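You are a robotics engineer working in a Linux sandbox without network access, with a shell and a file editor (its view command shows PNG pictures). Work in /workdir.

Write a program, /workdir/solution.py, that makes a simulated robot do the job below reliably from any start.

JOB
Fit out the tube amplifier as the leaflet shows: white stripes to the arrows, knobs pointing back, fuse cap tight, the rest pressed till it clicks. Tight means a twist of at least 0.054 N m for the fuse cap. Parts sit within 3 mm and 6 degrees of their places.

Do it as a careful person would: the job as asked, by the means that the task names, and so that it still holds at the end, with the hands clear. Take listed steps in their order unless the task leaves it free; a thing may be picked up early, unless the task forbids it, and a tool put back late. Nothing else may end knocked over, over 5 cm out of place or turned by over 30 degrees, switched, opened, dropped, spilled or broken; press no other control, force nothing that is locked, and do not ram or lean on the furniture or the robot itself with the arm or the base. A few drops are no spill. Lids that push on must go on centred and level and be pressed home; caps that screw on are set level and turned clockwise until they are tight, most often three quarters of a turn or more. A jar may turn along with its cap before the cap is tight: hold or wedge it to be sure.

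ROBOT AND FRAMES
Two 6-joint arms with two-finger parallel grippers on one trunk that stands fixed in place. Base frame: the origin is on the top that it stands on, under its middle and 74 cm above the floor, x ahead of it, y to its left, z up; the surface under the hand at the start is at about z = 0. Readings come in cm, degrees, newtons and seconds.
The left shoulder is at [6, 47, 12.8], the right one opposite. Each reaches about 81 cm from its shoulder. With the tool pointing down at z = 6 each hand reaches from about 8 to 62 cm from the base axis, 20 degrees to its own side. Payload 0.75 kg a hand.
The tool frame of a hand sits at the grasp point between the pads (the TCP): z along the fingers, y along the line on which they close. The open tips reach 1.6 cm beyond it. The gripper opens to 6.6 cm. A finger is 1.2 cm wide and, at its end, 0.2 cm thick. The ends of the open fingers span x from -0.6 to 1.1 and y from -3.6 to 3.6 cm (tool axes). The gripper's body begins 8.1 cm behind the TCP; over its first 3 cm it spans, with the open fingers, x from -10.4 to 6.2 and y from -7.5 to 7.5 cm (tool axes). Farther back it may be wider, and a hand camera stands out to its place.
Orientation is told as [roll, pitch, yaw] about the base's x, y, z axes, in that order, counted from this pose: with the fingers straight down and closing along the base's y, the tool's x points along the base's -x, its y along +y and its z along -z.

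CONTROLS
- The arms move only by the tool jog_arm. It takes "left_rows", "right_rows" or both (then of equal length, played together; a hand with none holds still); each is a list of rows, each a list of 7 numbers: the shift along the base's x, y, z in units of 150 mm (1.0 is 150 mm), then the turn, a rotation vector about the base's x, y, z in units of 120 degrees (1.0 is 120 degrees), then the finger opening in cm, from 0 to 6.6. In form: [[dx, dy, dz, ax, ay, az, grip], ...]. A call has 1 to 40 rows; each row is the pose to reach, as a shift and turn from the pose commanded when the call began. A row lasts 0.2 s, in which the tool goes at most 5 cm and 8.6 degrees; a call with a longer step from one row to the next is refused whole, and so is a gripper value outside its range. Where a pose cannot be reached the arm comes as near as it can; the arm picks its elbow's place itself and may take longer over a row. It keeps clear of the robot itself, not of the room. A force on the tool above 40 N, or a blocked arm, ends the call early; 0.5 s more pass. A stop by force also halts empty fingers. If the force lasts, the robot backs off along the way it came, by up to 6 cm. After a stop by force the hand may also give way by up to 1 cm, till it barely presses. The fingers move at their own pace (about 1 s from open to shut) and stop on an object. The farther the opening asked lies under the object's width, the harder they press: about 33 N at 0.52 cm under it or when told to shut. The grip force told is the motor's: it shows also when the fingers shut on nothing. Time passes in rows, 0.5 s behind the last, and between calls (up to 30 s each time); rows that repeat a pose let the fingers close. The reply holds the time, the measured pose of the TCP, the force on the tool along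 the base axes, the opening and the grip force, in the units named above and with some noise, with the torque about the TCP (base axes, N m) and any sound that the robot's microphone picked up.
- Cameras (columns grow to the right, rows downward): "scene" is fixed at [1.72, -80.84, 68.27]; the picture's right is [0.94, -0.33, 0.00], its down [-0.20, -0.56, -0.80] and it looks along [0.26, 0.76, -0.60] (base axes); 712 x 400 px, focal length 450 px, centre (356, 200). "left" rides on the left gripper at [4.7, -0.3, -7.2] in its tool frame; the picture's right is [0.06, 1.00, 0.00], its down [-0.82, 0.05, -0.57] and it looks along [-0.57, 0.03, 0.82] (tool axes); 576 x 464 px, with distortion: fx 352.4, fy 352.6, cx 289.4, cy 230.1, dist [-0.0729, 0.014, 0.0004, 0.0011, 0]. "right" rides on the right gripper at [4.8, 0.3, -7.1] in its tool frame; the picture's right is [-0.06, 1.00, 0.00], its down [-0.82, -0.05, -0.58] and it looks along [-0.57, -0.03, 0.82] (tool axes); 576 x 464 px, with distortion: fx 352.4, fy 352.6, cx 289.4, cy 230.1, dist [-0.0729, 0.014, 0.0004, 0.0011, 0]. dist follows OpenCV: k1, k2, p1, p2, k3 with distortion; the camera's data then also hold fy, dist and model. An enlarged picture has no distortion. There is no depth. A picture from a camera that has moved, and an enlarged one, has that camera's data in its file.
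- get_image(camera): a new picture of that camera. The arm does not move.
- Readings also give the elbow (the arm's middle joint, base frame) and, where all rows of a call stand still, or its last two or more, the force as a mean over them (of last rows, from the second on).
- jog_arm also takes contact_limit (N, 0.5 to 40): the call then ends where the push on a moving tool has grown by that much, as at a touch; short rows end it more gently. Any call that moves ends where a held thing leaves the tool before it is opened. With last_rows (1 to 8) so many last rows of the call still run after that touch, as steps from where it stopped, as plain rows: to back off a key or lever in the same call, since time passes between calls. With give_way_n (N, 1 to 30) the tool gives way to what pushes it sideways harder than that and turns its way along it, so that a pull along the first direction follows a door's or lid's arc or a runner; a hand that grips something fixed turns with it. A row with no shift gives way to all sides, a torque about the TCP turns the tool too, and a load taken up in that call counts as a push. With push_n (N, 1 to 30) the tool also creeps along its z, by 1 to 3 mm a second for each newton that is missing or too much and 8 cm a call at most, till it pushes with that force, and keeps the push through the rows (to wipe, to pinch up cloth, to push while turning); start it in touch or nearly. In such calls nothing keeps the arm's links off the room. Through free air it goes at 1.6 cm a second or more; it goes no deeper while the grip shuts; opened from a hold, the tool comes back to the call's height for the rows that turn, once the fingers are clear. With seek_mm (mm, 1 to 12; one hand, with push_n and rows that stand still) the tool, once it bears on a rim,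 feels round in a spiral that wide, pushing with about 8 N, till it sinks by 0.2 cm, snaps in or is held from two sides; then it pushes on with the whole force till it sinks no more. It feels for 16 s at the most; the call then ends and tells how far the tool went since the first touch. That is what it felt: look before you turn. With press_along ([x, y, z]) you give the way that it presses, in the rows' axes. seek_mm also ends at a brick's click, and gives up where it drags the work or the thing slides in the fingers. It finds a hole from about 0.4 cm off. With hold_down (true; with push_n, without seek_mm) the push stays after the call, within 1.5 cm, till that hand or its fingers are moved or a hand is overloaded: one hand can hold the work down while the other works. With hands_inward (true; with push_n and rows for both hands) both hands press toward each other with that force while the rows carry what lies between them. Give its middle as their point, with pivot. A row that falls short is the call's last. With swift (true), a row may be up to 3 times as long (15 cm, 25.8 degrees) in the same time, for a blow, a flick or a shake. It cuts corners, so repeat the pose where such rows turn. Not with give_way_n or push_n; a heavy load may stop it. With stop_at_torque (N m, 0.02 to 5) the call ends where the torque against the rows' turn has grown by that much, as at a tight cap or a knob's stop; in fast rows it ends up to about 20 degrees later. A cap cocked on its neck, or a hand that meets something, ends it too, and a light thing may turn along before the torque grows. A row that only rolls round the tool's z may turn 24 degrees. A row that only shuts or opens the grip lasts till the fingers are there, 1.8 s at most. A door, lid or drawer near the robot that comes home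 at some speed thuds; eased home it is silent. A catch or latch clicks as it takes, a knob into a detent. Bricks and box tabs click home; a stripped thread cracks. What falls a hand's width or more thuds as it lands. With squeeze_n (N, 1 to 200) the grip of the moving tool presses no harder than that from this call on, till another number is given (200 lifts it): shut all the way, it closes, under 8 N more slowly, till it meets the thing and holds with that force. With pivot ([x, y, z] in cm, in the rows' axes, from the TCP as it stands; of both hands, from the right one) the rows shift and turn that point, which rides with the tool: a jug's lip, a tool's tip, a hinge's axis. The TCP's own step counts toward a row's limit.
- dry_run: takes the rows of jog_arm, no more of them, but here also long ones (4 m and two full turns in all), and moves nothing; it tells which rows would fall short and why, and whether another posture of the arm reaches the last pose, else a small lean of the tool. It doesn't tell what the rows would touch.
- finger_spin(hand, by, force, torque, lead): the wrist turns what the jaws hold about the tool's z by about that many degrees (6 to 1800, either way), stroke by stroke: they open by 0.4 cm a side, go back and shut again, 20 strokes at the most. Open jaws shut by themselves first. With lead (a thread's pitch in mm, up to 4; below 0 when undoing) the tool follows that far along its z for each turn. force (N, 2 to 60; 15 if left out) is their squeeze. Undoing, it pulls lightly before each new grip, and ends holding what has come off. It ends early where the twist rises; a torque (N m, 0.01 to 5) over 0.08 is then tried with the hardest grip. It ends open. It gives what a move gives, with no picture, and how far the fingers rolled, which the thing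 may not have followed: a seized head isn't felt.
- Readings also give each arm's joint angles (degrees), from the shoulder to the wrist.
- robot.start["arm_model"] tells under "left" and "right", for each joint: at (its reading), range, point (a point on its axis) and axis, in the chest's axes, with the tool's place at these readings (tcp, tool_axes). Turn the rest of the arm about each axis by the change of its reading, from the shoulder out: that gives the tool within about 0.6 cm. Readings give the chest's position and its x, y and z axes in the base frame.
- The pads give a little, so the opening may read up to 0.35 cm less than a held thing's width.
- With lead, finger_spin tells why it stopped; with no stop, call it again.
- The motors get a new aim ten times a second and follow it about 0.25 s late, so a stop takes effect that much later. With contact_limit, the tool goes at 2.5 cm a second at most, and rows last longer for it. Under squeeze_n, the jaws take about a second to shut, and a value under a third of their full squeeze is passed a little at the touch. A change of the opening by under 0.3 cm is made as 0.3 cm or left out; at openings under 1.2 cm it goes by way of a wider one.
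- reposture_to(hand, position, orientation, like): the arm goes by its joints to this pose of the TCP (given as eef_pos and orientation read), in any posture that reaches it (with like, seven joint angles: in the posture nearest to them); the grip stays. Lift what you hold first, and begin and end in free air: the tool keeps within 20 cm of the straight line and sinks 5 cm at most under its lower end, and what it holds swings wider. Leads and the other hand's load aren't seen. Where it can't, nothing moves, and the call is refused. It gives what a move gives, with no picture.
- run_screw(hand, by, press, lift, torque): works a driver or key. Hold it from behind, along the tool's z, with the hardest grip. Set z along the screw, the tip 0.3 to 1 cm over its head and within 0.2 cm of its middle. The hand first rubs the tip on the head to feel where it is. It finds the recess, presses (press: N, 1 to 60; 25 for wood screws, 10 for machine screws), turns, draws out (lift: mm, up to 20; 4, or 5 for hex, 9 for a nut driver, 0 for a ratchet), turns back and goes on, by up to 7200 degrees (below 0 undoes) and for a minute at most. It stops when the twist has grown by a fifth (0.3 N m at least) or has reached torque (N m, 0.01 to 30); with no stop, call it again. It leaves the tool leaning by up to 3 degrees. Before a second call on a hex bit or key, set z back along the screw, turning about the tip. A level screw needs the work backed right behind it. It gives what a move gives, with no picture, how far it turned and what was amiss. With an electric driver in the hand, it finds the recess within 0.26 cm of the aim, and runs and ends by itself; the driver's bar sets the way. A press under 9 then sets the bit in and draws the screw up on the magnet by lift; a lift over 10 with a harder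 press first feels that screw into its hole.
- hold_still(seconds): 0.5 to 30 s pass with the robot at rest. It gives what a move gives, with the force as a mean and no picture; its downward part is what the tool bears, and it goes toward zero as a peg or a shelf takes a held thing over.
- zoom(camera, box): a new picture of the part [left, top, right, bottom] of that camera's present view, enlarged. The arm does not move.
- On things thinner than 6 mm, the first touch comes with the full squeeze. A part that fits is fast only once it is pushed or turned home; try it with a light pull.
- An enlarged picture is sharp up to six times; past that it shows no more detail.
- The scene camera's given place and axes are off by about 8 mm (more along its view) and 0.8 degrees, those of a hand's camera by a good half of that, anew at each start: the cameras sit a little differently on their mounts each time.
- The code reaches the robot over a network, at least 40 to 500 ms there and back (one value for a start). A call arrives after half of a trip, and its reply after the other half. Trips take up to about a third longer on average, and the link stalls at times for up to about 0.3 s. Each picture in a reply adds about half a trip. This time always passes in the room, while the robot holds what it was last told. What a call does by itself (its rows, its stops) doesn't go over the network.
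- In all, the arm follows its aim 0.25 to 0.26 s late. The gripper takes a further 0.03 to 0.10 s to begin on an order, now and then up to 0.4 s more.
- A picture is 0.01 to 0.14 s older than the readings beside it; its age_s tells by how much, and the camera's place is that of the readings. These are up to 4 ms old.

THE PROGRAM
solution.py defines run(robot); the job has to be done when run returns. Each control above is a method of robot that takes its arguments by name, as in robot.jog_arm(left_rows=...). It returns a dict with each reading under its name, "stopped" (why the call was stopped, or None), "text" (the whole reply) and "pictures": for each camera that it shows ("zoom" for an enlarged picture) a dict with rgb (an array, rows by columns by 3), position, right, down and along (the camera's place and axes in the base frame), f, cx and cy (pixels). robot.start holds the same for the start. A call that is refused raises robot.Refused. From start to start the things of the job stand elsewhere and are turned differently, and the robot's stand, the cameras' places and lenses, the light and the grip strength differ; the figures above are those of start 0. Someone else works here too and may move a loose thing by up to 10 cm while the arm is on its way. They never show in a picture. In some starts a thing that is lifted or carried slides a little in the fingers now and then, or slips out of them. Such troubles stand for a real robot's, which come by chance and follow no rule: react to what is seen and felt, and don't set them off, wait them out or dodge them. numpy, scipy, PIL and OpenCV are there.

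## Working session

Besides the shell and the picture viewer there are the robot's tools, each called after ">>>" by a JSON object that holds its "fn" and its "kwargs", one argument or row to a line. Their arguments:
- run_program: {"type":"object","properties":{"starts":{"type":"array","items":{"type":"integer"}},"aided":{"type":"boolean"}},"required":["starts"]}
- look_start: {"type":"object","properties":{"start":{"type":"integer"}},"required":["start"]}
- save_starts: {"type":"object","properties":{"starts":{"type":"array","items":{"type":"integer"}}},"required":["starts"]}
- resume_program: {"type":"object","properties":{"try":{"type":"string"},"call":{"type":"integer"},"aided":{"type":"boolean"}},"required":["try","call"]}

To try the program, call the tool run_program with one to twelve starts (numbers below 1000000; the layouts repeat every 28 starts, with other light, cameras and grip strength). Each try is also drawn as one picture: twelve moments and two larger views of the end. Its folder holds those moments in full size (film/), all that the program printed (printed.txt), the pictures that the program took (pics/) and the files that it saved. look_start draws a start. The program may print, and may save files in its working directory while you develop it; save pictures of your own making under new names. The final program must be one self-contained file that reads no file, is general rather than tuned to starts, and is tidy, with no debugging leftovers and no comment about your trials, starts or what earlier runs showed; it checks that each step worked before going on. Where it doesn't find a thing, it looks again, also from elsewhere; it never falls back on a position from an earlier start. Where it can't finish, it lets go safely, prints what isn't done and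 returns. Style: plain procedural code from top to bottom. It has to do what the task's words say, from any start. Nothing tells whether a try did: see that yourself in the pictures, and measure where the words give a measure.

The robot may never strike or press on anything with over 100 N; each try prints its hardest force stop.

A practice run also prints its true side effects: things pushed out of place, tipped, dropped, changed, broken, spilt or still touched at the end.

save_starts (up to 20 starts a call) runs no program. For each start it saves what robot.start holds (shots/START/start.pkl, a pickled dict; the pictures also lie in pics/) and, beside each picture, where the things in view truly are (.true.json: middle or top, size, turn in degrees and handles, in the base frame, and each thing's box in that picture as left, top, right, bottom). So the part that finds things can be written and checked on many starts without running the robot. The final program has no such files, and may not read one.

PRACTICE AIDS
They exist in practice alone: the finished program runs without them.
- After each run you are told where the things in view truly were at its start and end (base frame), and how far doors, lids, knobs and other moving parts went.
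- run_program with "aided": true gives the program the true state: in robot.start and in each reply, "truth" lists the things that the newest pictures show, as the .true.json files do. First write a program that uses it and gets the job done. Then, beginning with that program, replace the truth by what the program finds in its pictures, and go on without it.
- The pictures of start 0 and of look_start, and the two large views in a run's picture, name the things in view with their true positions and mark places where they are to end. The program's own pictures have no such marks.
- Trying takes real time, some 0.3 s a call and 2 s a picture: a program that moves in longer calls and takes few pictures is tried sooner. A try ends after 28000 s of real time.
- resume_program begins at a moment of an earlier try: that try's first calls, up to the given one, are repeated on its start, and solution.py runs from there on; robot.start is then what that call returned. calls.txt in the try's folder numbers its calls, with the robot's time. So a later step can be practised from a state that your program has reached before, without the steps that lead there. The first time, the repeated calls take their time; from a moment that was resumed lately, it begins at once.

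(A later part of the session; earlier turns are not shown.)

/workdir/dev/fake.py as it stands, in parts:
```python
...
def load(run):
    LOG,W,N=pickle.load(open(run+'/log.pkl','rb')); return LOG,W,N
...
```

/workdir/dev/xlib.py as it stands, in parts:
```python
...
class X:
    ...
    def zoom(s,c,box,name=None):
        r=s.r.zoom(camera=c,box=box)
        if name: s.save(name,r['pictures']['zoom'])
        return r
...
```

>>> {"fn": "run_program", "kwargs": {
  "starts": [336,339,341,345,346,347,349,351,354,355]
}}

```text
start 336: the program ran to its end; ended at 3010 s after 1151 calls; force stops 0; side effects: none; picture: runs/067_start336/film.png
truly, at the start (base frame, cm): amplifier chassis middle [26.2, -7.9, 5.9], turned -90.0 degrees; filter capacitor middle [3.2, 14.8, 1.8], turned 171.0 degrees; brown-based rectifier tube middle [29.6, 37.3, 2.1], turned -75.0 degrees; black-based power tube middle [44.5, 12.7, 1.6], turned 1.0 degrees; black-based power tube middle [43.8, -3.6, 1.6], turned -173.0 degrees; small preamp tube middle [23.8, 42.3, 1.0], turned 7.0 degrees; small preamp tube middle [42.8, 29.4, 1.0], turned 47.0 degrees; tube shield middle [27.4, -33.0, 1.4], turned 84.0 degrees; tube shield middle [37.3, -44.6, 1.4], turned -74.0 degrees; pilot lamp jewel middle [4.3, -12.3, 0.9], turned 55.0 degrees; pointer knob middle [41.9, -19.4, 1.0], turned 128.0 degrees; pointer knob middle [17.4, -30.4, 1.0], turned -108.0 degrees; drilled tube block middle [29.0, 24.5, 1.0], turned -90.0 degrees; amplifier leaflet middle [59.9, -2.6, 13.3], turned -89.0 degrees
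truly, at the end (base frame, cm): amplifier chassis middle [26.2, -7.9, 5.9], turned -90.0 degrees; filter capacitor middle [32.8, -18.0, 9.5], turned -91.0 degrees; brown-based rectifier tube middle [25.9, -20.7, 11.3], turned -90.0 degrees; black-based power tube middle [26.0, -7.5, 10.1], turned -89.0 degrees; black-based power tube middle [25.9, -13.9, 10.1], turned -91.0 degrees; small preamp tube middle [26.0, -1.1, 8.1], turned 165.0 degrees; tube shield middle [26.0, 4.9, 8.2], turned 128.0 degrees; tube shield middle [26.0, -1.1, 8.2], turned 179.0 degrees; fuse cap middle [19.3, -19.1, 7.4], turned -177.0 degrees; pilot lamp jewel middle [19.3, -11.9, 6.3], turned -70.0 degrees; pointer knob middle [19.6, -3.9, 6.6], turned -90.0 degrees; pointer knob middle [19.6, 3.6, 6.6], turned -90.0 degrees; drilled tube block middle [29.0, 24.5, 1.0], turned -90.0 degrees
All parts are fitted.

start 339: the program ran to its end; ended at 2844 s after 1193 calls; force stops 0; side effects: none; picture: runs/067_start339/film.png
truly, at the start (base frame, cm): amplifier chassis middle [33.3, -12.3, 5.9], turned -179.0 degrees; filter capacitor middle [55.4, 11.8, 1.8], turned -40.0 degrees; brown-based rectifier tube middle [43.7, 4.7, 2.1], turned 92.0 degrees; black-based power tube middle [23.4, 5.6, 1.6], turned 39.0 degrees; black-based power tube middle [47.5, 25.3, 1.6], turned 16.0 degrees; small preamp tube middle [24.7, 31.5, 1.0], turned 67.0 degrees; small preamp tube middle [32.2, 29.9, 1.0], turned 14.0 degrees; tube shield middle [29.4, -36.5, 1.4], turned 141.0 degrees; tube shield middle [34.9, -27.8, 1.4], turned 12.0 degrees; fuse cap middle [49.3, -45.1, 1.4], turned -161.0 degrees; pilot lamp jewel middle [36.9, -43.8, 0.9], turned -8.0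 degrees; pointer knob middle [23.0, -27.3, 1.0], turned 12.0 degrees; pointer knob middle [44.7, -34.7, 1.0], turned -62.0 degrees; drilled tube block middle [34.0, 19.5, 1.0], turned -90.0 degrees; amplifier leaflet middle [65.9, -16.6, 13.3], turned -95.0 degrees
truly, at the end (base frame, cm): amplifier chassis middle [33.3, -12.3, 5.9], turned -179.0 degrees; filter capacitor middle [23.4, -19.4, 9.5], turned -180.0 degrees; brown-based rectifier tube middle [20.5, -12.3, 11.3], turned -180.0 degrees; black-based power tube middle [33.7, -12.1, 10.1], turned 179.0 degrees; black-based power tube middle [27.3, -12.2, 10.1], turned -180.0 degrees; small preamp tube middle [40.1, -12.0, 8.1], turned 93.0 degrees; tube shield middle [46.1, -11.9, 8.2], turned -102.0 degrees; tube shield middle [40.1, -12.0, 8.2], turned 2.0 degrees; fuse cap middle [22.0, -5.7, 7.4], turned 82.0 degrees; pilot lamp jewel middle [29.2, -5.6, 6.3], turned 40.0 degrees; pointer knob middle [37.2, -5.6, 6.6], turned -178.0 degrees; pointer knob middle [44.7, -5.5, 6.6], turned -179.0 degrees; drilled tube block middle [34.0, 19.5, 1.0], turned -90.0 degrees
power: the power is no longer where it was seen
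preamp: the right arm fell short of its aim
All parts are fitted.

start 341: the program ran to its end; ended at 3105 s after 1248 calls; force stops 1, the hardest at 40 N; side effects: none; picture: runs/067_start341/film.png
truly, at the start (base frame, cm): amplifier chassis middle [27.5, -8.0, 5.9], turned -90.0 degrees; filter capacitor middle [13.5, 12.8, 1.8], turned 69.0 degrees; brown-based rectifier tube middle [43.4, 12.2, 2.1], turned -38.0 degrees; black-based power tube middle [42.6, -2.1, 1.6], turned -125.0 degrees; black-based power tube middle [44.6, 6.2, 1.6], turned 84.0 degrees; small preamp tube middle [15.4, 29.0, 1.0], turned -74.0 degrees; tube shield middle [24.6, -50.9, 1.4], turned 174.0 degrees; tube shield middle [45.5, -36.5, 1.4], turned -128.0 degrees; fuse cap middle [13.4, -32.7, 1.4], turned 161.0 degrees; pilot lamp jewel middle [10.8, -14.8, 0.9], turned -94.0 degrees; pointer knob middle [38.5, -31.7, 1.0], turned -27.0 degrees; pointer knob middle [21.1, -28.0, 1.0], turned 29.0 degrees; drilled tube block middle [30.0, 19.1, 1.0], turned -83.0 degrees; amplifier leaflet middle [59.9, -2.8, 13.3], turned -92.0 degrees
truly, at the end (base frame, cm): amplifier chassis middle [27.5, -8.0, 5.9], turned -90.0 degrees; filter capacitor middle [34.3, -18.0, 9.5], turned -91.0 degrees; brown-based rectifier tube middle [27.3, -20.8, 11.3], turned -90.0 degrees; black-based power tube middle [27.3, -14.0, 10.1], turned -92.0 degrees; black-based power tube middle [27.3, -7.6, 10.1], turned -91.0 degrees; small preamp tube middle [27.3, -1.2, 8.1], turned 169.0 degrees; tube shield middle [27.3, 4.8, 8.2], turned 105.0 degrees; tube shield middle [27.3, -1.2, 8.2], turned 164.0 degrees; fuse cap middle [20.7, -19.2, 7.4], turned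 17.0 degrees; pilot lamp jewel middle [20.7, -12.0, 6.3], turned 49.0 degrees; pointer knob middle [20.9, 3.5, 6.6], turned -91.0 degrees; pointer knob middle [20.9, -4.0, 6.6], turned -90.0 degrees; drilled tube block middle [30.0, 19.1, 1.0], turned -83.0 degrees
All parts are fitted.

start 345: the program ran to its end; ended at 3103 s after 1258 calls; force stops 1, the hardest at 40 N; side effects: none; picture: runs/067_start345/film.png
truly, at the start (base frame, cm): amplifier chassis middle [17.5, 2.0, 5.9], turned -90.0 degrees; filter capacitor middle [1.6, 22.4, 1.8], turned 115.0 degrees; brown-based rectifier tube middle [34.6, -0.3, 2.1], turned 18.0 degrees; black-based power tube middle [35.0, 19.2, 1.6], turned -15.0 degrees; black-based power tube middle [33.8, 10.1, 1.6], turned 103.0 degrees; small preamp tube middle [32.1, 39.3, 1.0], turned -129.0 degrees; tube shield middle [37.4, -33.1, 1.4], turned 97.0 degrees; tube shield middle [15.0, -24.5, 1.4], turned -64.0 degrees; fuse cap middle [3.0, -28.7, 1.4], turned -12.0 degrees; pilot lamp jewel middle [4.3, -13.6, 0.9], turned 105.0 degrees; pointer knob middle [28.4, -18.7, 1.0], turned -136.0 degrees; pointer knob middle [22.5, -21.6, 1.0], turned 150.0 degrees; amplifier leaflet middle [50.8, -3.1, 13.3], turned -94.0 degrees; drilled tube block middle [21.9, 27.0, 1.0], turned -89.0 degrees
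truly, at the end (base frame, cm): amplifier chassis middle [17.5, 2.0, 5.9], turned -90.0 degrees; filter capacitor middle [24.3, -8.0, 9.5], turned -91.0 degrees; brown-based rectifier tube middle [17.3, -10.8, 11.3], turned -91.0 degrees; black-based power tube middle [17.3, 2.4, 10.1], turned -91.0 degrees; black-based power tube middle [17.3, -4.0, 10.1], turned -89.0 degrees; small preamp tube middle [17.3, 8.8, 8.1], turned -16.0 degrees; tube shield middle [17.3, 8.8, 8.2], turned -166.0 degrees; tube shield middle [17.3, 14.8, 8.2], turned 45.0 degrees; fuse cap middle [10.7, -9.2, 7.4], turned 168.0 degrees; pilot lamp jewel middle [10.7, -2.0, 6.3], turned 56.0 degrees; pointer knob middle [10.9, 6.0, 6.6], turned -90.0 degrees; pointer knob middle [10.9, 13.5, 6.6], turned -90.0 degrees; drilled tube block middle [21.9, 27.0, 1.0], turned -89.0 degrees
power: the power is no longer where it was seen
All parts are fitted.

start 346: the program ran to its end; ended at 3249 s after 1336 calls; force stops 0; side effects: none; picture: runs/067_start346/film.png
truly, at the start (base frame, cm): amplifier chassis middle [32.5, -8.0, 5.9], turned -90.0 degrees; brown-based rectifier tube middle [44.2, 34.6, 2.1], turned 42.0 degrees; black-based power tube middle [14.4, 16.6, 1.6], turned -176.0 degrees; black-based power tube middle [56.6, 18.0, 1.6], turned -46.0 degrees; small preamp tube middle [45.2, 10.0, 1.0], turned -142.0 degrees; small preamp tube middle [49.6, 6.5, 1.0], turned -4.0 degrees; tube shield middle [46.9, -27.7, 1.4], turned -105.0 degrees; tube shield middle [30.3, -34.6, 1.4], turned 77.0 degrees; fuse cap middle [17.9, -39.8, 1.4], turned 141.0 degrees; pilot lamp jewel middle [37.8, -31.4, 0.9], turned -108.0 degrees; pointer knob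 middle [49.5, -15.7, 1.0], turned -141.0 degrees; pointer knob middle [17.8, -29.9, 1.0], turned -143.0 degrees; drilled tube block middle [34.0, 19.5, 1.0], turned -90.0 degrees; amplifier leaflet middle [66.3, -11.3, 13.3], turned -90.0 degrees
truly, at the end (base frame, cm): amplifier chassis middle [32.5, -8.0, 5.9], turned -90.0 degrees; filter capacitor middle [39.3, -18.0, 9.5], turned -90.0 degrees; brown-based rectifier tube middle [32.3, -20.8, 11.3], turned -90.0 degrees; black-based power tube middle [32.3, -7.6, 10.1], turned -90.0 degrees; black-based power tube middle [32.3, -14.0, 10.1], turned -89.0 degrees; small preamp tube middle [32.3, -1.2, 8.1], turned -29.0 degrees; tube shield middle [32.3, 4.8, 8.2], turned -166.0 degrees; tube shield middle [32.3, -1.2, 8.2], turned 59.0 degrees; fuse cap middle [25.7, -19.2, 7.4], turned 31.0 degrees; pilot lamp jewel middle [25.7, -12.0, 6.3], turned 36.0 degrees; pointer knob middle [25.9, -4.0, 6.6], turned -90.0 degrees; pointer knob middle [25.9, 3.5, 6.6], turned -90.0 degrees; drilled tube block middle [34.0, 19.5, 1.0], turned -90.0 degrees
preamp: the preamp is not where it was
All parts are fitted.

start 347: the program ran to its end; ended at 3259 s after 1348 calls; force stops 0; side effects: none; picture: runs/067_start347/film.png
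truly, at the start (base frame, cm): amplifier chassis middle [23.2, -4.9, 5.9], turned 91.0 degrees; filter capacitor middle [49.1, 32.4, 1.8], turned 134.0 degrees; brown-based rectifier tube middle [11.3, 32.1, 2.1], turned 116.0 degrees; black-based power tube middle [21.0, 41.0, 1.6], turned 131.0 degrees; black-based power tube middle [16.3, 19.0, 1.6], turned 149.0 degrees; small preamp tube middle [42.0, 15.9, 1.0], turned 27.0 degrees; small preamp tube middle [22.1, 19.5, 4.1], turned -90.0 degrees; tube shield middle [40.9, -12.8, 1.4], turned 163.0 degrees; tube shield middle [32.2, -29.4, 1.4], turned -81.0 degrees; fuse cap middle [26.1, -37.8, 1.4], turned 145.0 degrees; pilot lamp jewel middle [47.8, -27.6, 0.9], turned 167.0 degrees; pointer knob middle [37.6, -3.1, 1.0], turned 153.0 degrees; pointer knob middle [18.1, -33.6, 1.0], turned -18.0 degrees; drilled tube block middle [29.0, 24.5, 1.0], turned -90.0 degrees; amplifier leaflet middle [58.0, -0.9, 13.3], turned -88.0 degrees
truly, at the end (base frame, cm): amplifier chassis middle [23.2, -4.9, 5.9], turned 91.0 degrees; filter capacitor middle [16.3, 5.0, 9.5], turned 90.0 degrees; brown-based rectifier tube middle [23.2, 7.9, 11.3], turned 92.0 degrees; black-based power tube middle [23.3, 1.1, 10.1], turned 91.0 degrees; black-based power tube middle [23.4, -5.3, 10.1], turned 90.0 degrees; small preamp tube middle [23.5, -11.7, 8.1], turned 32.0 degrees; small preamp tube middle [23.6, -17.7, 8.1], turned -5.0 degrees; tube shield middle [23.6, -17.7, 8.2], turned -74.0 degrees; tube shield middle [23.5, -11.7, 8.2], turned -89.0 degrees; fuse cap middle [29.9, 6.4, 7.4], turned -144.0 degrees; pilot lamp jewel middle [30.0, -0.8, 6.3], turned 33.0 degrees; pointer knob middle [30.0, -16.3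, 6.6], turned 91.0 degrees; pointer knob middle [29.9, -8.8, 6.6], turned 92.0 degrees; drilled tube block middle [29.0, 24.5, 1.0], turned -90.0 degrees
preamp: the preamp stops 0.5 cm from its seat
All parts are fitted.

start 349: the program ran to its end; ended at 3622 s after 1286 calls; force stops 0; side effects: none; picture: runs/067_start349/film.png
truly, at the start (base frame, cm): amplifier chassis middle [18.2, -7.8, 5.9], turned -93.0 degrees; filter capacitor middle [-2.6, 14.2, 1.8], turned 25.0 degrees; brown-based rectifier tube middle [33.6, 22.4, 2.1], turned -144.0 degrees; black-based power tube middle [24.4, 31.2, 1.6], turned 88.0 degrees; black-based power tube middle [-0.1, 25.8, 1.6], turned -130.0 degrees; small preamp tube middle [20.6, 33.9, 1.0], turned -168.0 degrees; small preamp tube middle [6.2, 7.7, 1.0], turned 142.0 degrees; tube shield middle [26.3, -41.8, 1.4], turned 161.0 degrees; tube shield middle [32.7, -29.3, 1.4], turned -170.0 degrees; fuse cap middle [39.7, -44.9, 1.4], turned 2.0 degrees; pilot lamp jewel middle [-0.8, -8.6, 0.9], turned 0.0 degrees; pointer knob middle [24.9, -28.5, 1.0], turned 120.0 degrees; pointer knob middle [2.5, -30.8, 1.0], turned -43.0 degrees; amplifier leaflet middle [50.8, -4.9, 13.3], turned -89.0 degrees; drilled tube block middle [19.0, 19.5, 1.0], turned -90.0 degrees
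truly, at the end (base frame, cm): amplifier chassis middle [18.2, -7.8, 5.9], turned -93.0 degrees; filter capacitor middle [24.5, -18.1, 9.5], turned -94.0 degrees; brown-based rectifier tube middle [17.3, -20.5, 11.3], turned -94.0 degrees; black-based power tube middle [18.1, -7.3, 10.1], turned -95.0 degrees; black-based power tube middle [17.7, -13.7, 10.1], turned -93.0 degrees; tube shield middle [18.8, 5.0, 8.2], turned 71.0 degrees; tube shield middle [18.4, -1.0, 8.2], turned 162.0 degrees; fuse cap middle [10.8, -18.5, 7.4], turned 23.0 degrees; pilot lamp jewel middle [11.2, -11.3, 6.3], turned -135.0 degrees; pointer knob middle [12.3, 4.1, 6.6], turned -93.0 degrees; pointer knob middle [11.9, -3.4, 6.6], turned -88.0 degrees; drilled tube block middle [19.0, 19.5, 1.0], turned -90.0 degrees
knob: the knob is no longer where it was seen
All parts are fitted.

start 351: the program ran to its end; ended at 3314 s after 1205 calls; force stops 0; side effects: none; picture: runs/067_start351/film.png
truly, at the start (base frame, cm): amplifier chassis middle [25.7, -6.7, 5.9], turned -94.0 degrees; filter capacitor middle [31.4, 29.1, 1.8], turned -107.0 degrees; brown-based rectifier tube middle [45.1, 1.7, 2.1], turned -54.0 degrees; black-based power tube middle [22.4, 37.6, 1.6], turned -178.0 degrees; black-based power tube middle [42.1, 21.5, 1.6], turned -19.0 degrees; small preamp tube middle [41.0, 8.5, 1.0], turned 131.0 degrees; small preamp tube middle [38.4, 28.4, 1.0], turned 142.0 degrees; tube shield middle [46.3, -10.7, 1.4], turned -138.0 degrees; tube shield middle [2.8, -28.3, 1.4], turned 49.0 degrees; fuse cap middle [34.6, -40.1, 1.4], turned 167.0 degrees; pilot lamp jewel middle [39.3, -34.7, 0.9], turned 151.0 degrees; pointer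 knob middle [28.8, -31.3, 1.0], turned -51.0 degrees; pointer knob middle [22.8, -32.6, 1.0], turned 25.0 degrees; drilled tube block middle [29.0, 19.5, 1.0], turned -90.0 degrees; amplifier leaflet middle [61.0, -10.2, 13.3], turned -90.0 degrees
truly, at the end (base frame, cm): amplifier chassis middle [25.7, -6.7, 5.9], turned -94.0 degrees; filter capacitor middle [32.0, -17.1, 9.5], turned -93.0 degrees; brown-based rectifier tube middle [24.7, -19.5, 11.3], turned -92.0 degrees; black-based power tube middle [25.5, -6.3, 10.1], turned -93.0 degrees; black-based power tube middle [25.1, -12.7, 10.1], turned -93.0 degrees; small preamp tube middle [25.9, 0.1, 8.1], turned 12.0 degrees; tube shield middle [25.9, 0.1, 8.2], turned -169.0 degrees; tube shield middle [26.3, 6.1, 8.2], turned -168.0 degrees; fuse cap middle [18.2, -17.4, 7.4], turned 92.0 degrees; pilot lamp jewel middle [18.6, -10.3, 6.3], turned -117.0 degrees; pointer knob middle [19.8, 5.2, 6.6], turned -93.0 degrees; pointer knob middle [19.4, -2.3, 6.6], turned -94.0 degrees; drilled tube block middle [29.0, 19.5, 1.0], turned -90.0 degrees
All parts are fitted.

start 354: the program ran to its end; ended at 4163 s after 1650 calls; force stops 0; side effects: none; picture: runs/067_start354/film.png
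truly, at the start (base frame, cm): amplifier chassis middle [27.2, -5.2, 5.9], turned -89.0 degrees; filter capacitor middle [33.5, 42.9, 1.8], turned -67.0 degrees; brown-based rectifier tube middle [44.8, 34.9, 2.1], turned 60.0 degrees; black-based power tube middle [43.8, 3.7, 1.6], turned -113.0 degrees; black-based power tube middle [15.0, 31.4, 1.6], turned -128.0 degrees; small preamp tube middle [38.8, 15.6, 1.0], turned -7.0 degrees; small preamp tube middle [19.8, 25.4, 1.0], turned -149.0 degrees; tube shield middle [11.6, -13.9, 1.4], turned 90.0 degrees; tube shield middle [34.8, -26.0, 1.4], turned 7.0 degrees; fuse cap middle [23.8, -35.7, 1.4], turned 169.0 degrees; pilot lamp jewel middle [31.2, -35.2, 0.9], turned 74.0 degrees; pointer knob middle [23.0, -26.3, 1.0], turned -89.0 degrees; pointer knob middle [17.1, -32.4, 1.0], turned 108.0 degrees; drilled tube block middle [31.4, 24.3, 1.0], turned -90.0 degrees; amplifier leaflet middle [62.5, 1.1, 13.3], turned -89.0 degrees
truly, at the end (base frame, cm): amplifier chassis middle [27.2, -5.2, 5.9], turned -89.0 degrees; filter capacitor middle [34.2, -15.0, 9.5], turned -90.0 degrees; brown-based rectifier tube middle [27.3, -18.0, 11.3], turned -88.0 degrees; black-based power tube middle [27.0, -4.8, 10.1], turned -89.0 degrees; black-based power tube middle [27.1, -11.2, 10.1], turned -91.0 degrees; small preamp tube middle [26.9, 1.6, 8.1], turned -137.0 degrees; small preamp tube middle [26.8, 7.6, 8.1], turned -26.0 degrees; tube shield middle [26.9, 1.6, 8.2], turned -178.0 degrees; tube shield middle [26.8, 7.6, 8.2], turned -179.0 degrees; fuse cap middle [20.6, -16.5, 7.4], turned 152.0 degrees; pilot lamp jewel middle [20.5, -9.3, 6.3], turned 77.0 degrees; pointer knob middle [20.4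, 6.2, 6.6], turned -89.0 degrees; pointer knob middle [20.5, -1.3, 6.6], turned -89.0 degrees; drilled tube block middle [31.4, 24.4, 1.0], turned -90.0 degrees
power: the power slipped out of the fingers
preamp: the preamp slipped out of the fingers
preamp: the preamp is no longer where it was seen
preamp: the preamp is no longer where it was seen
preamp: the preamp is no longer where it was seen
preamp: the preamp is no longer where it was seen
All parts are fitted.

start 355: the program ran to its end; ended at 3991 s after 1620 calls; force stops 0; side effects: none; picture: runs/067_start355/film.png
truly, at the start (base frame, cm): amplifier chassis middle [32.7, 10.0, 5.9], turned 89.0 degrees; glass fuse middle [26.9, 38.0, 2.0], turned -89.0 degrees; filter capacitor middle [46.7, 13.8, 1.8], turned -176.0 degrees; brown-based rectifier tube middle [12.3, 25.1, 2.1], turned -158.0 degrees; black-based power tube middle [49.8, 7.1, 1.6], turned 106.0 degrees; black-based power tube middle [23.7, 52.3, 1.6], turned 65.0 degrees; small preamp tube middle [49.6, 28.6, 1.0], turned -148.0 degrees; small preamp tube middle [46.2, 23.6, 1.0], turned -144.0 degrees; tube shield middle [15.2, 9.3, 1.4], turned -45.0 degrees; tube shield middle [40.9, -22.7, 1.4], turned -88.0 degrees; fuse cap middle [26.8, -12.0, 1.4], turned -177.0 degrees; pilot lamp jewel middle [49.6, -14.3, 0.9], turned 93.0 degrees; pointer knob middle [51.4, -5.0, 1.0], turned 130.0 degrees; pointer knob middle [30.4, -17.3, 1.0], turned 65.0 degrees; drilled tube block middle [34.4, 38.1, 1.0], turned -89.0 degrees; amplifier leaflet middle [65.7, 8.5, 13.3], turned -88.0 degrees
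truly, at the end (base frame, cm): amplifier chassis middle [32.7, 10.0, 5.9], turned 89.0 degrees; filter capacitor middle [26.1, 20.1, 9.5], turned 90.0 degrees; brown-based rectifier tube middle [33.2, 22.8, 11.3], turned 87.0 degrees; black-based power tube middle [33.0, 16.0, 10.1], turned 88.0 degrees; black-based power tube middle [32.9, 9.6, 10.1], turned 88.0 degrees; tube shield middle [32.6, -2.8, 8.2], turned -91.0 degrees; tube shield middle [32.7, 3.2, 8.2], turned 71.0 degrees; fuse cap middle [39.7, 21.0, 7.4], turned -42.0 degrees; pilot lamp jewel middle [39.6, 13.8, 6.3], turned -162.0 degrees; pointer knob middle [39.2, 5.8, 6.6], turned 89.0 degrees; pointer knob middle [39.0, -1.6, 6.6], turned 89.0 degrees; drilled tube block middle [34.4, 38.1, 1.0], turned -89.0 degrees
shield: the shield is no longer where it was seen
All parts are fitted.
```

```bash
cd /workdir; ls runs/067_start349 | head -20; ls runs/067_start349/pics | wc -l; ls runs/067_start349/film; cat dev/seatpics.py; echo; cat dev/pm.py; for s in 341 345; do grep -n -i "force\|stop" runs/067_start$s/calls.txt | grep -v "stop_at" | head -3 | cut -c1-200; done; head -3 runs/067_start341/calls.txt | cut -c1-200
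```

```text
calls.txt
film
film.png
pics
printed.txt
solution.py
394
00_0s.png
01_58s.png
02_165s.png
03_306s.png
04_476s.png
05_940s.png
06_1162s.png
07_1591s.png
08_1965s.png
09_2416s.png
10_3299s.png
11_3622s.png
"""seatpics.py RUN z start:x,y ...: per try, the close-ups aimed at one seat"""
import sys,glob,json,cv2,numpy as np
run,z=sys.argv[1],float(sys.argv[2]); rows=[]; w=150; N=10
for a in sys.argv[3:]:
    s,xy=a.split(':'); p=np.array([*map(float,xy.split(',')),z]); I=[]
    for f in sorted(glob.glob(f'/workdir/runs/{run}_start{s}/pics/*zoom.json'),key=lambda f:int(f.split('/')[-1].split('_')[0])):
        c=json.load(open(f)); d=p-np.array(c['position']); u=np.array([d@c['right'],d@c['down']])/(d@c['along'])*c['f']+(c['cx'],c['cy'])
        im=cv2.imread(f[:-4]+'png'); h,W=im.shape[:2]
        if d@c['along']>0 and abs(u[0]-W/2)<.36*W and abs(u[1]-h/2)<.36*h and W/c['f']*(d@c['along'])<14:
            I.append(cv2.putText(cv2.resize(im,(w,w*464//576),interpolation=cv2.INTER_AREA),s+' '+f.split('/')[-1].split('_')[0],(3,12),0,.4,(0,255,255),1))
    I=I[-N:]; I+=[np.zeros((w*464//576,w,3),np.uint8)]*(N-len(I)); rows.append(np.hstack(I))
cv2.imwrite('/workdir/view/a.png',np.vstack(rows))

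"""pm.py RUN first last [cols] [w]: montage of the program's pictures"""
import sys,glob,cv2,numpy as np
run,a,b=sys.argv[1],int(sys.argv[2]),int(sys.argv[3]); cols=int(sys.argv[4]) if len(sys.argv)>4 else 6; w=int(sys.argv[5]) if len(sys.argv)>5 else 220
F=[f for f in sorted(glob.glob(f'/workdir/runs/{run}/pics/*zoom.png'),key=lambda f:int(f.split('/')[-1].split('_')[0])) if a<=int(f.split('/')[-1].split('_')[0])<=b]
I=[cv2.putText(cv2.resize(cv2.imread(f),(w,w*464//576),interpolation=cv2.INTER_AREA),f.split('/')[-1].split('_')[0],(3,14),0,.5,(0,255,255),1) for f in F]
I+=[0*I[0]]*(-len(I)%cols); cv2.imwrite('/workdir/view/a.png',np.vstack([np.hstack(I[i:i+cols]) for i in range(0,len(I),cols)]))
1 5.3 s jog_arm
2 9.4 s jog_arm
3 12.9 s jog_arm
```

View /workdir/runs/067_start349/film.png

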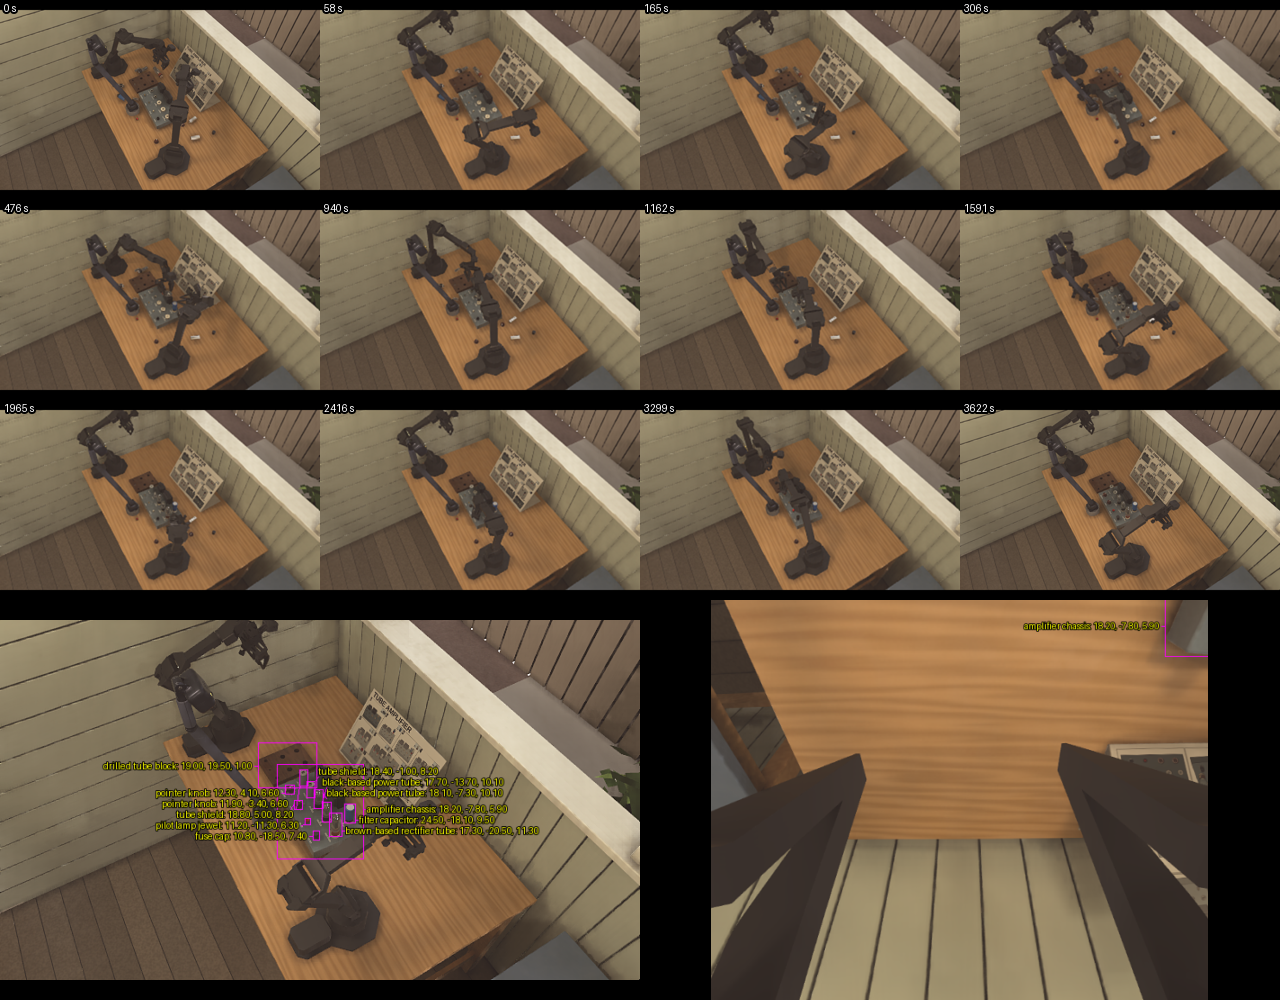

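```bash
cd /workdir && rm -f view/a.png && OMP_NUM_THREADS=1 python3 dev/seatpics.py 067 7.5 336:19.3,-19.1 339:22.0,-5.7 341:20.7,-19.2 345:10.7,-9.2 346:25.7,-19.2 347:29.9,6.4 349:10.8,-18.5 351:18.2,-17.4 354:20.6,-16.5 355:39.7,21.0 && cp view/a.png view/fuse67.png
OMP_NUM_THREADS=1 python3 dev/seatpics.py 067 8.5 336:26.0,4.9 339:46.1,-11.9 341:27.3,4.8 345:17.3,14.8 346:32.3,4.8 349:18.8,5.0 349:18.4,-1.0 351:26.3,6.1 355:32.6,-2.8 355:32.7,3.2 && cp view/a.png view/pre67.png; ls -la view/fuse67.png view/pre67.png
```

```text
-rw-r--r-- 1 agent agent 1873593 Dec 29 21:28 view/fuse67.png
-rw-r--r-- 1 agent agent 1217176 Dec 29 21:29 view/pre67.png
```

View /workdir/view/fuse67.png

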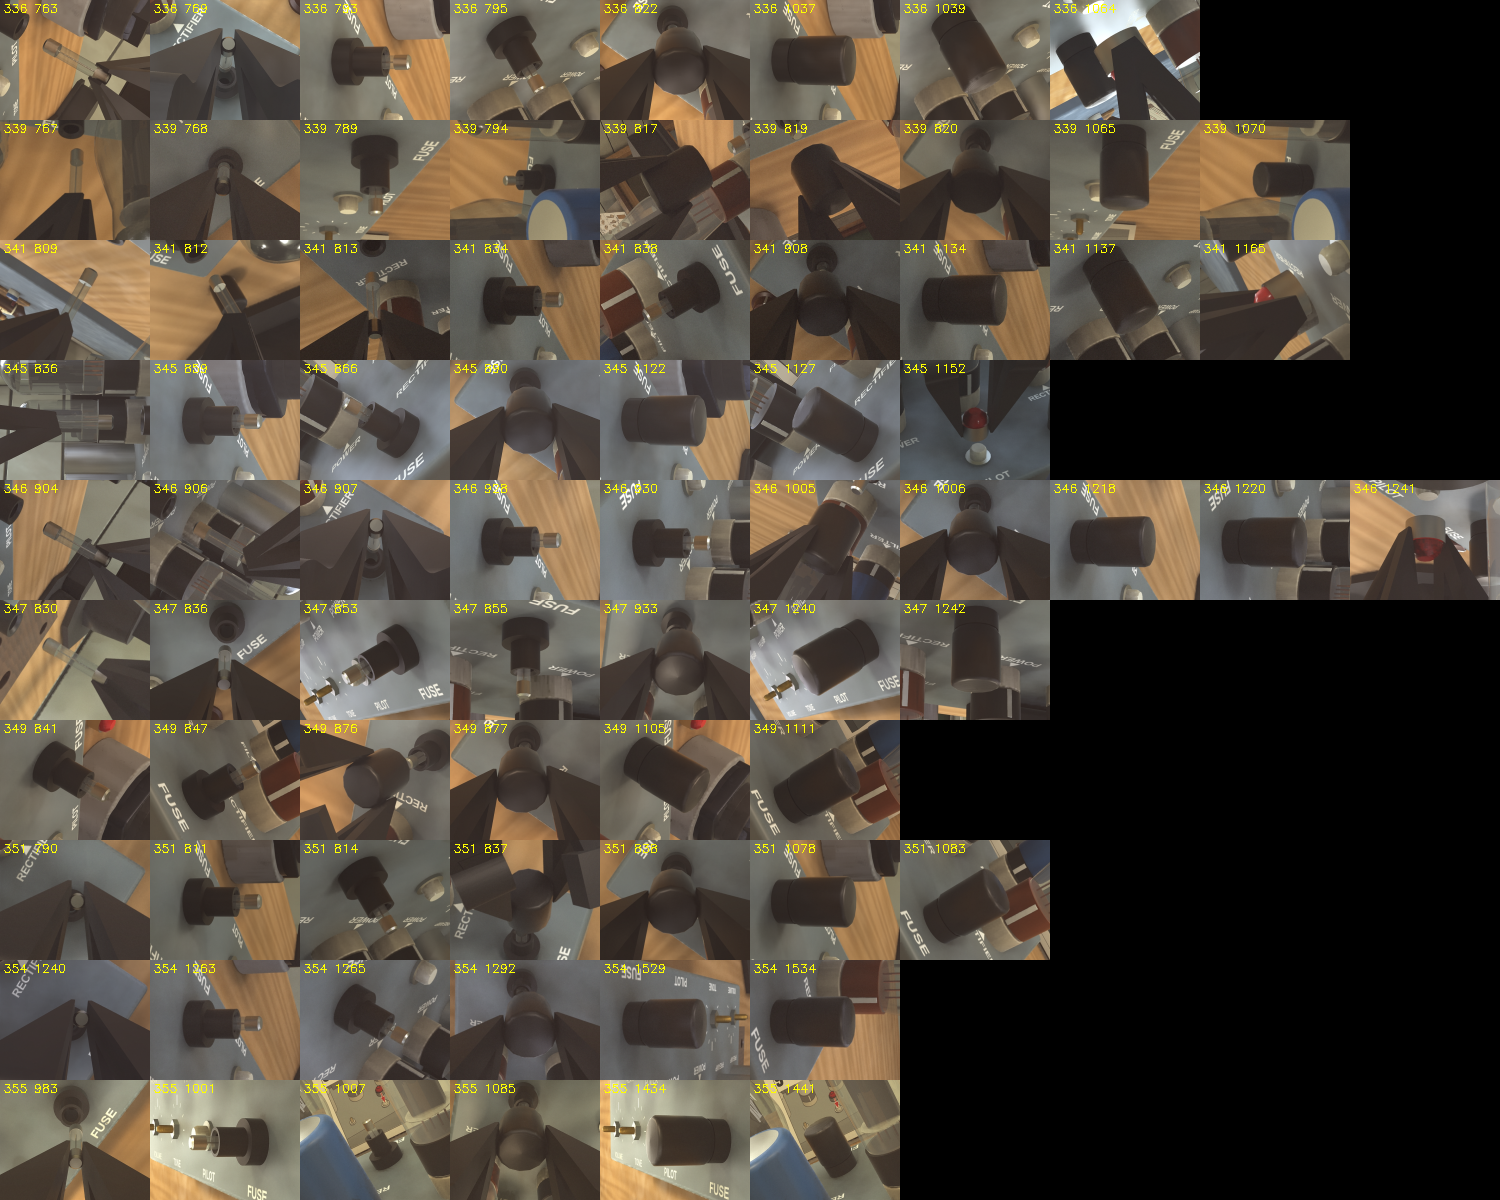

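View /workdir/view/pre67.png

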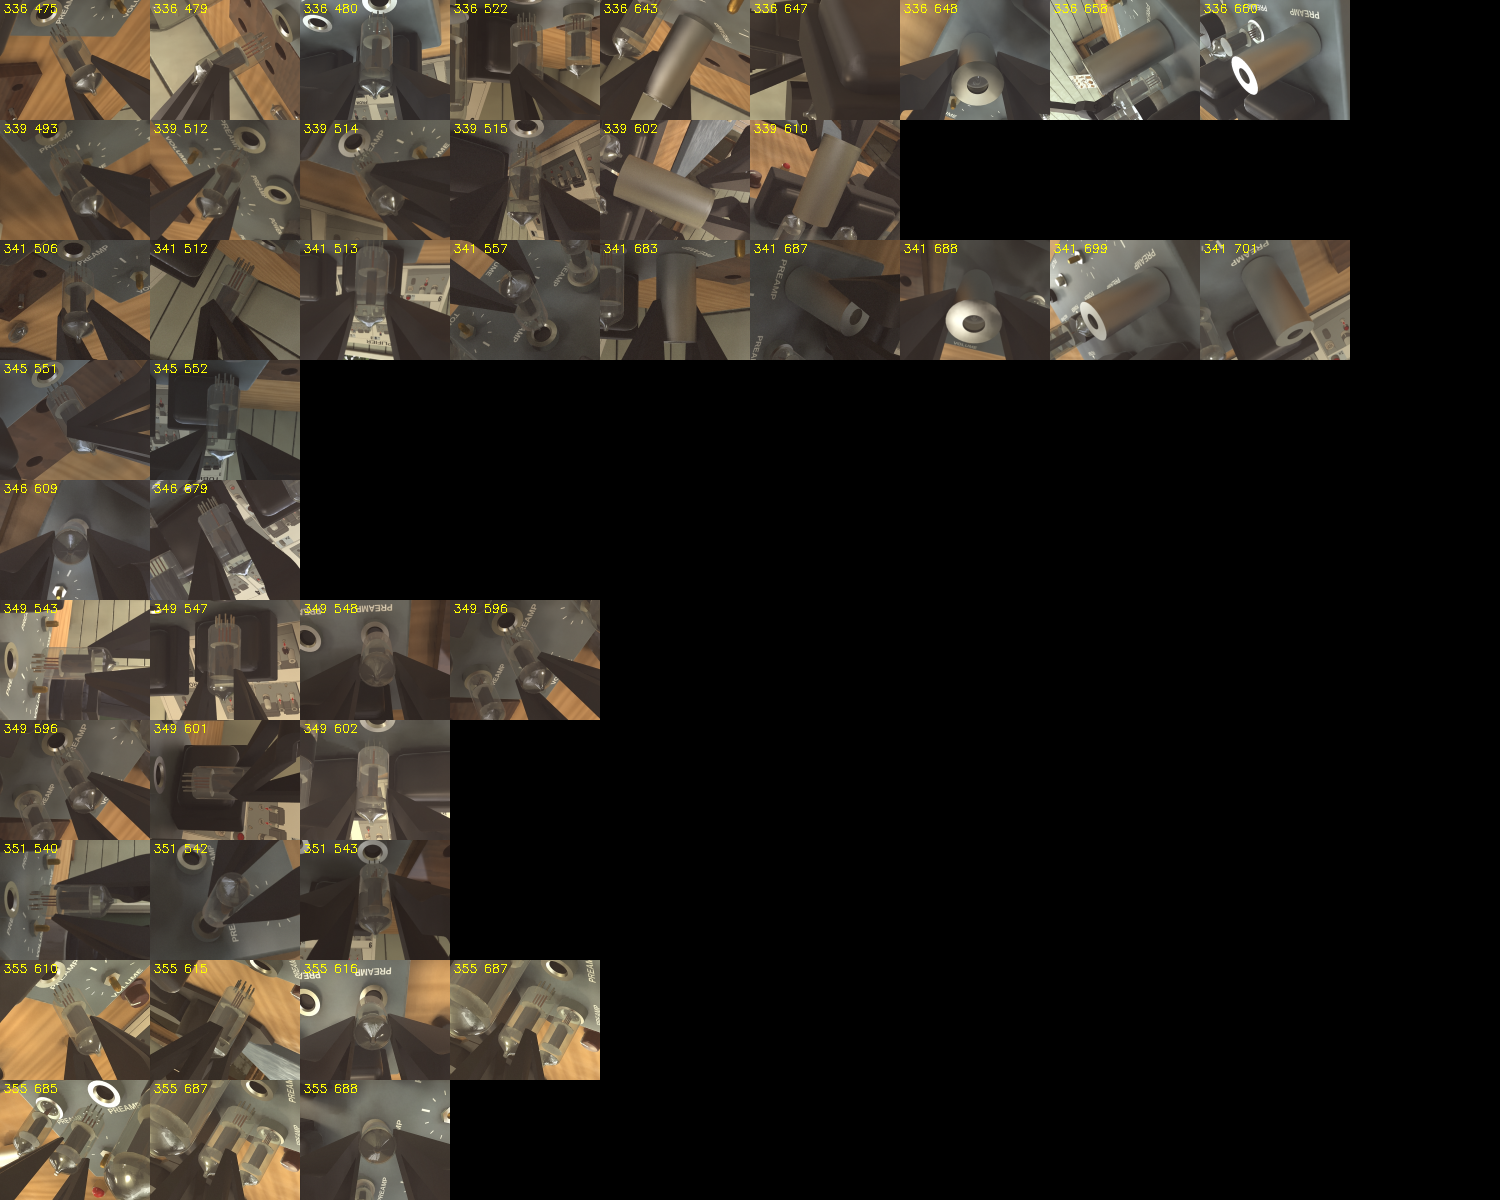

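```bash
cd /workdir && cat > dev/shieldpics.py <<'EOF'
"""last pictures that show a preamp seat before / while the shield is held over it, cropped on the seat"""
import sys,glob,json,cv2,numpy as np
run=sys.argv[1]; rows=[]; w=150; N=9
for a in sys.argv[2:]:
    s,xy=a.split(':'); p=np.array([*map(float,xy.split(',')),8.0]); I=[]
    for f in sorted(glob.glob(f'/workdir/runs/{run}_start{s}/pics/*zoom.json'),key=lambda f:int(f.split('/')[-1].split('_')[0])):
        n=int(f.split('/')[-1].split('_')[0])
        if not 520<n<900: continue
        c=json.load(open(f)); d=p-np.array(c['position']); z=d@c['along']; u=np.array([d@c['right'],d@c['down']])/z*c['f']+(c['cx'],c['cy'])
        if z>0 and -20<u[0]<596 and -20<u[1]<484:
            im=cv2.imread(f[:-4]+'png'); k=w/(11*c['f']/z)
            o=cv2.warpAffine(im,np.array([[k,0,w/2-k*u[0]],[0,k,w*.4-k*u[1]]]),(w,int(w*.8)),flags=cv2.INTER_AREA)
            o=np.uint8(255*(o/255.)**.7); cv2.circle(o,(w//2,int(w*.4)),2,(0,255,0),-1)
            I.append(cv2.putText(o,f'{s} {n}',(3,12),0,.4,(0,255,255),1))
    I=I[:N+1]; I+=[np.zeros((int(w*.8),w,3),np.uint8)]*(N+1-len(I)); rows.append(np.hstack(I))
cv2.imwrite('/workdir/view/pre67b.png',np.vstack(rows))
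EOF
OMP_NUM_THREADS=1 python3 dev/shieldpics.py 067 339:46.1,-11.9 345:17.3,14.8 346:32.3,4.8 349:18.8,5.0 349:18.4,-1.0 351:26.3,6.1 355:32.6,-2.8 355:32.7,3.2; ls runs/067_start354/pics/*zoom.png | sed 's/.*\///; s/_.*//' | sort -n | tr '\n' ' ' | cut -c1-1200; echo; grep -n "stopped" src/*.py | cut -c1-170
```

```text
104 106 109 123 130 131 139 160 166 167 190 193 196 210 214 215 227 246 250 251 274 276 280 346 348 351 355 357 361 377 382 383 389 407 412 413 421 423 424 433 437 438 460 463 466 470 474 485 488 489 497 514 519 520 525 530 531 539 544 545 569 571 574 587 591 592 599 616 618 619 624 643 648 649 672 674 677 693 698 699 762 765 823 826 884 889 946 949 1005 1007 1010 1027 1031 1032 1038 1054 1059 1060 1082 1086 1091 1105 1107 1108 1148 1150 1155 1171 1176 1177 1216 1219 1222 1234 1239 1240 1263 1265 1267 1269 1272 1287 1291 1292 1529 1534 1538 1541 1546 1562 1567 1568 1588 1591 1595 1609 1615 1616 1645 1647 1650 1653 1656 1670 1674 1675 1702 1704 1708 1710 1712 1714 1716 1720 1722 1724 

src/03_motion.py:70:    reply['cut_short'] = bool(reply['stopped']) or 'out of reach' in reply['text']
src/03_motion.py:98:        if reply['stopped']:
src/03_motion.py:99:            raise Setback(f"the {hand} arm was stopped: {reply['stopped']}")
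src/03_motion.py:212:        if length(world[hand]['force']) > 20 or glide(hand, goal)['stopped']:
src/12_handling.py:25:    if glide(hand, goal, stride=0.8)['stopped']:
src/12_handling.py:26:        raise Setback(f'the {hand} hand was stopped on its way')
```

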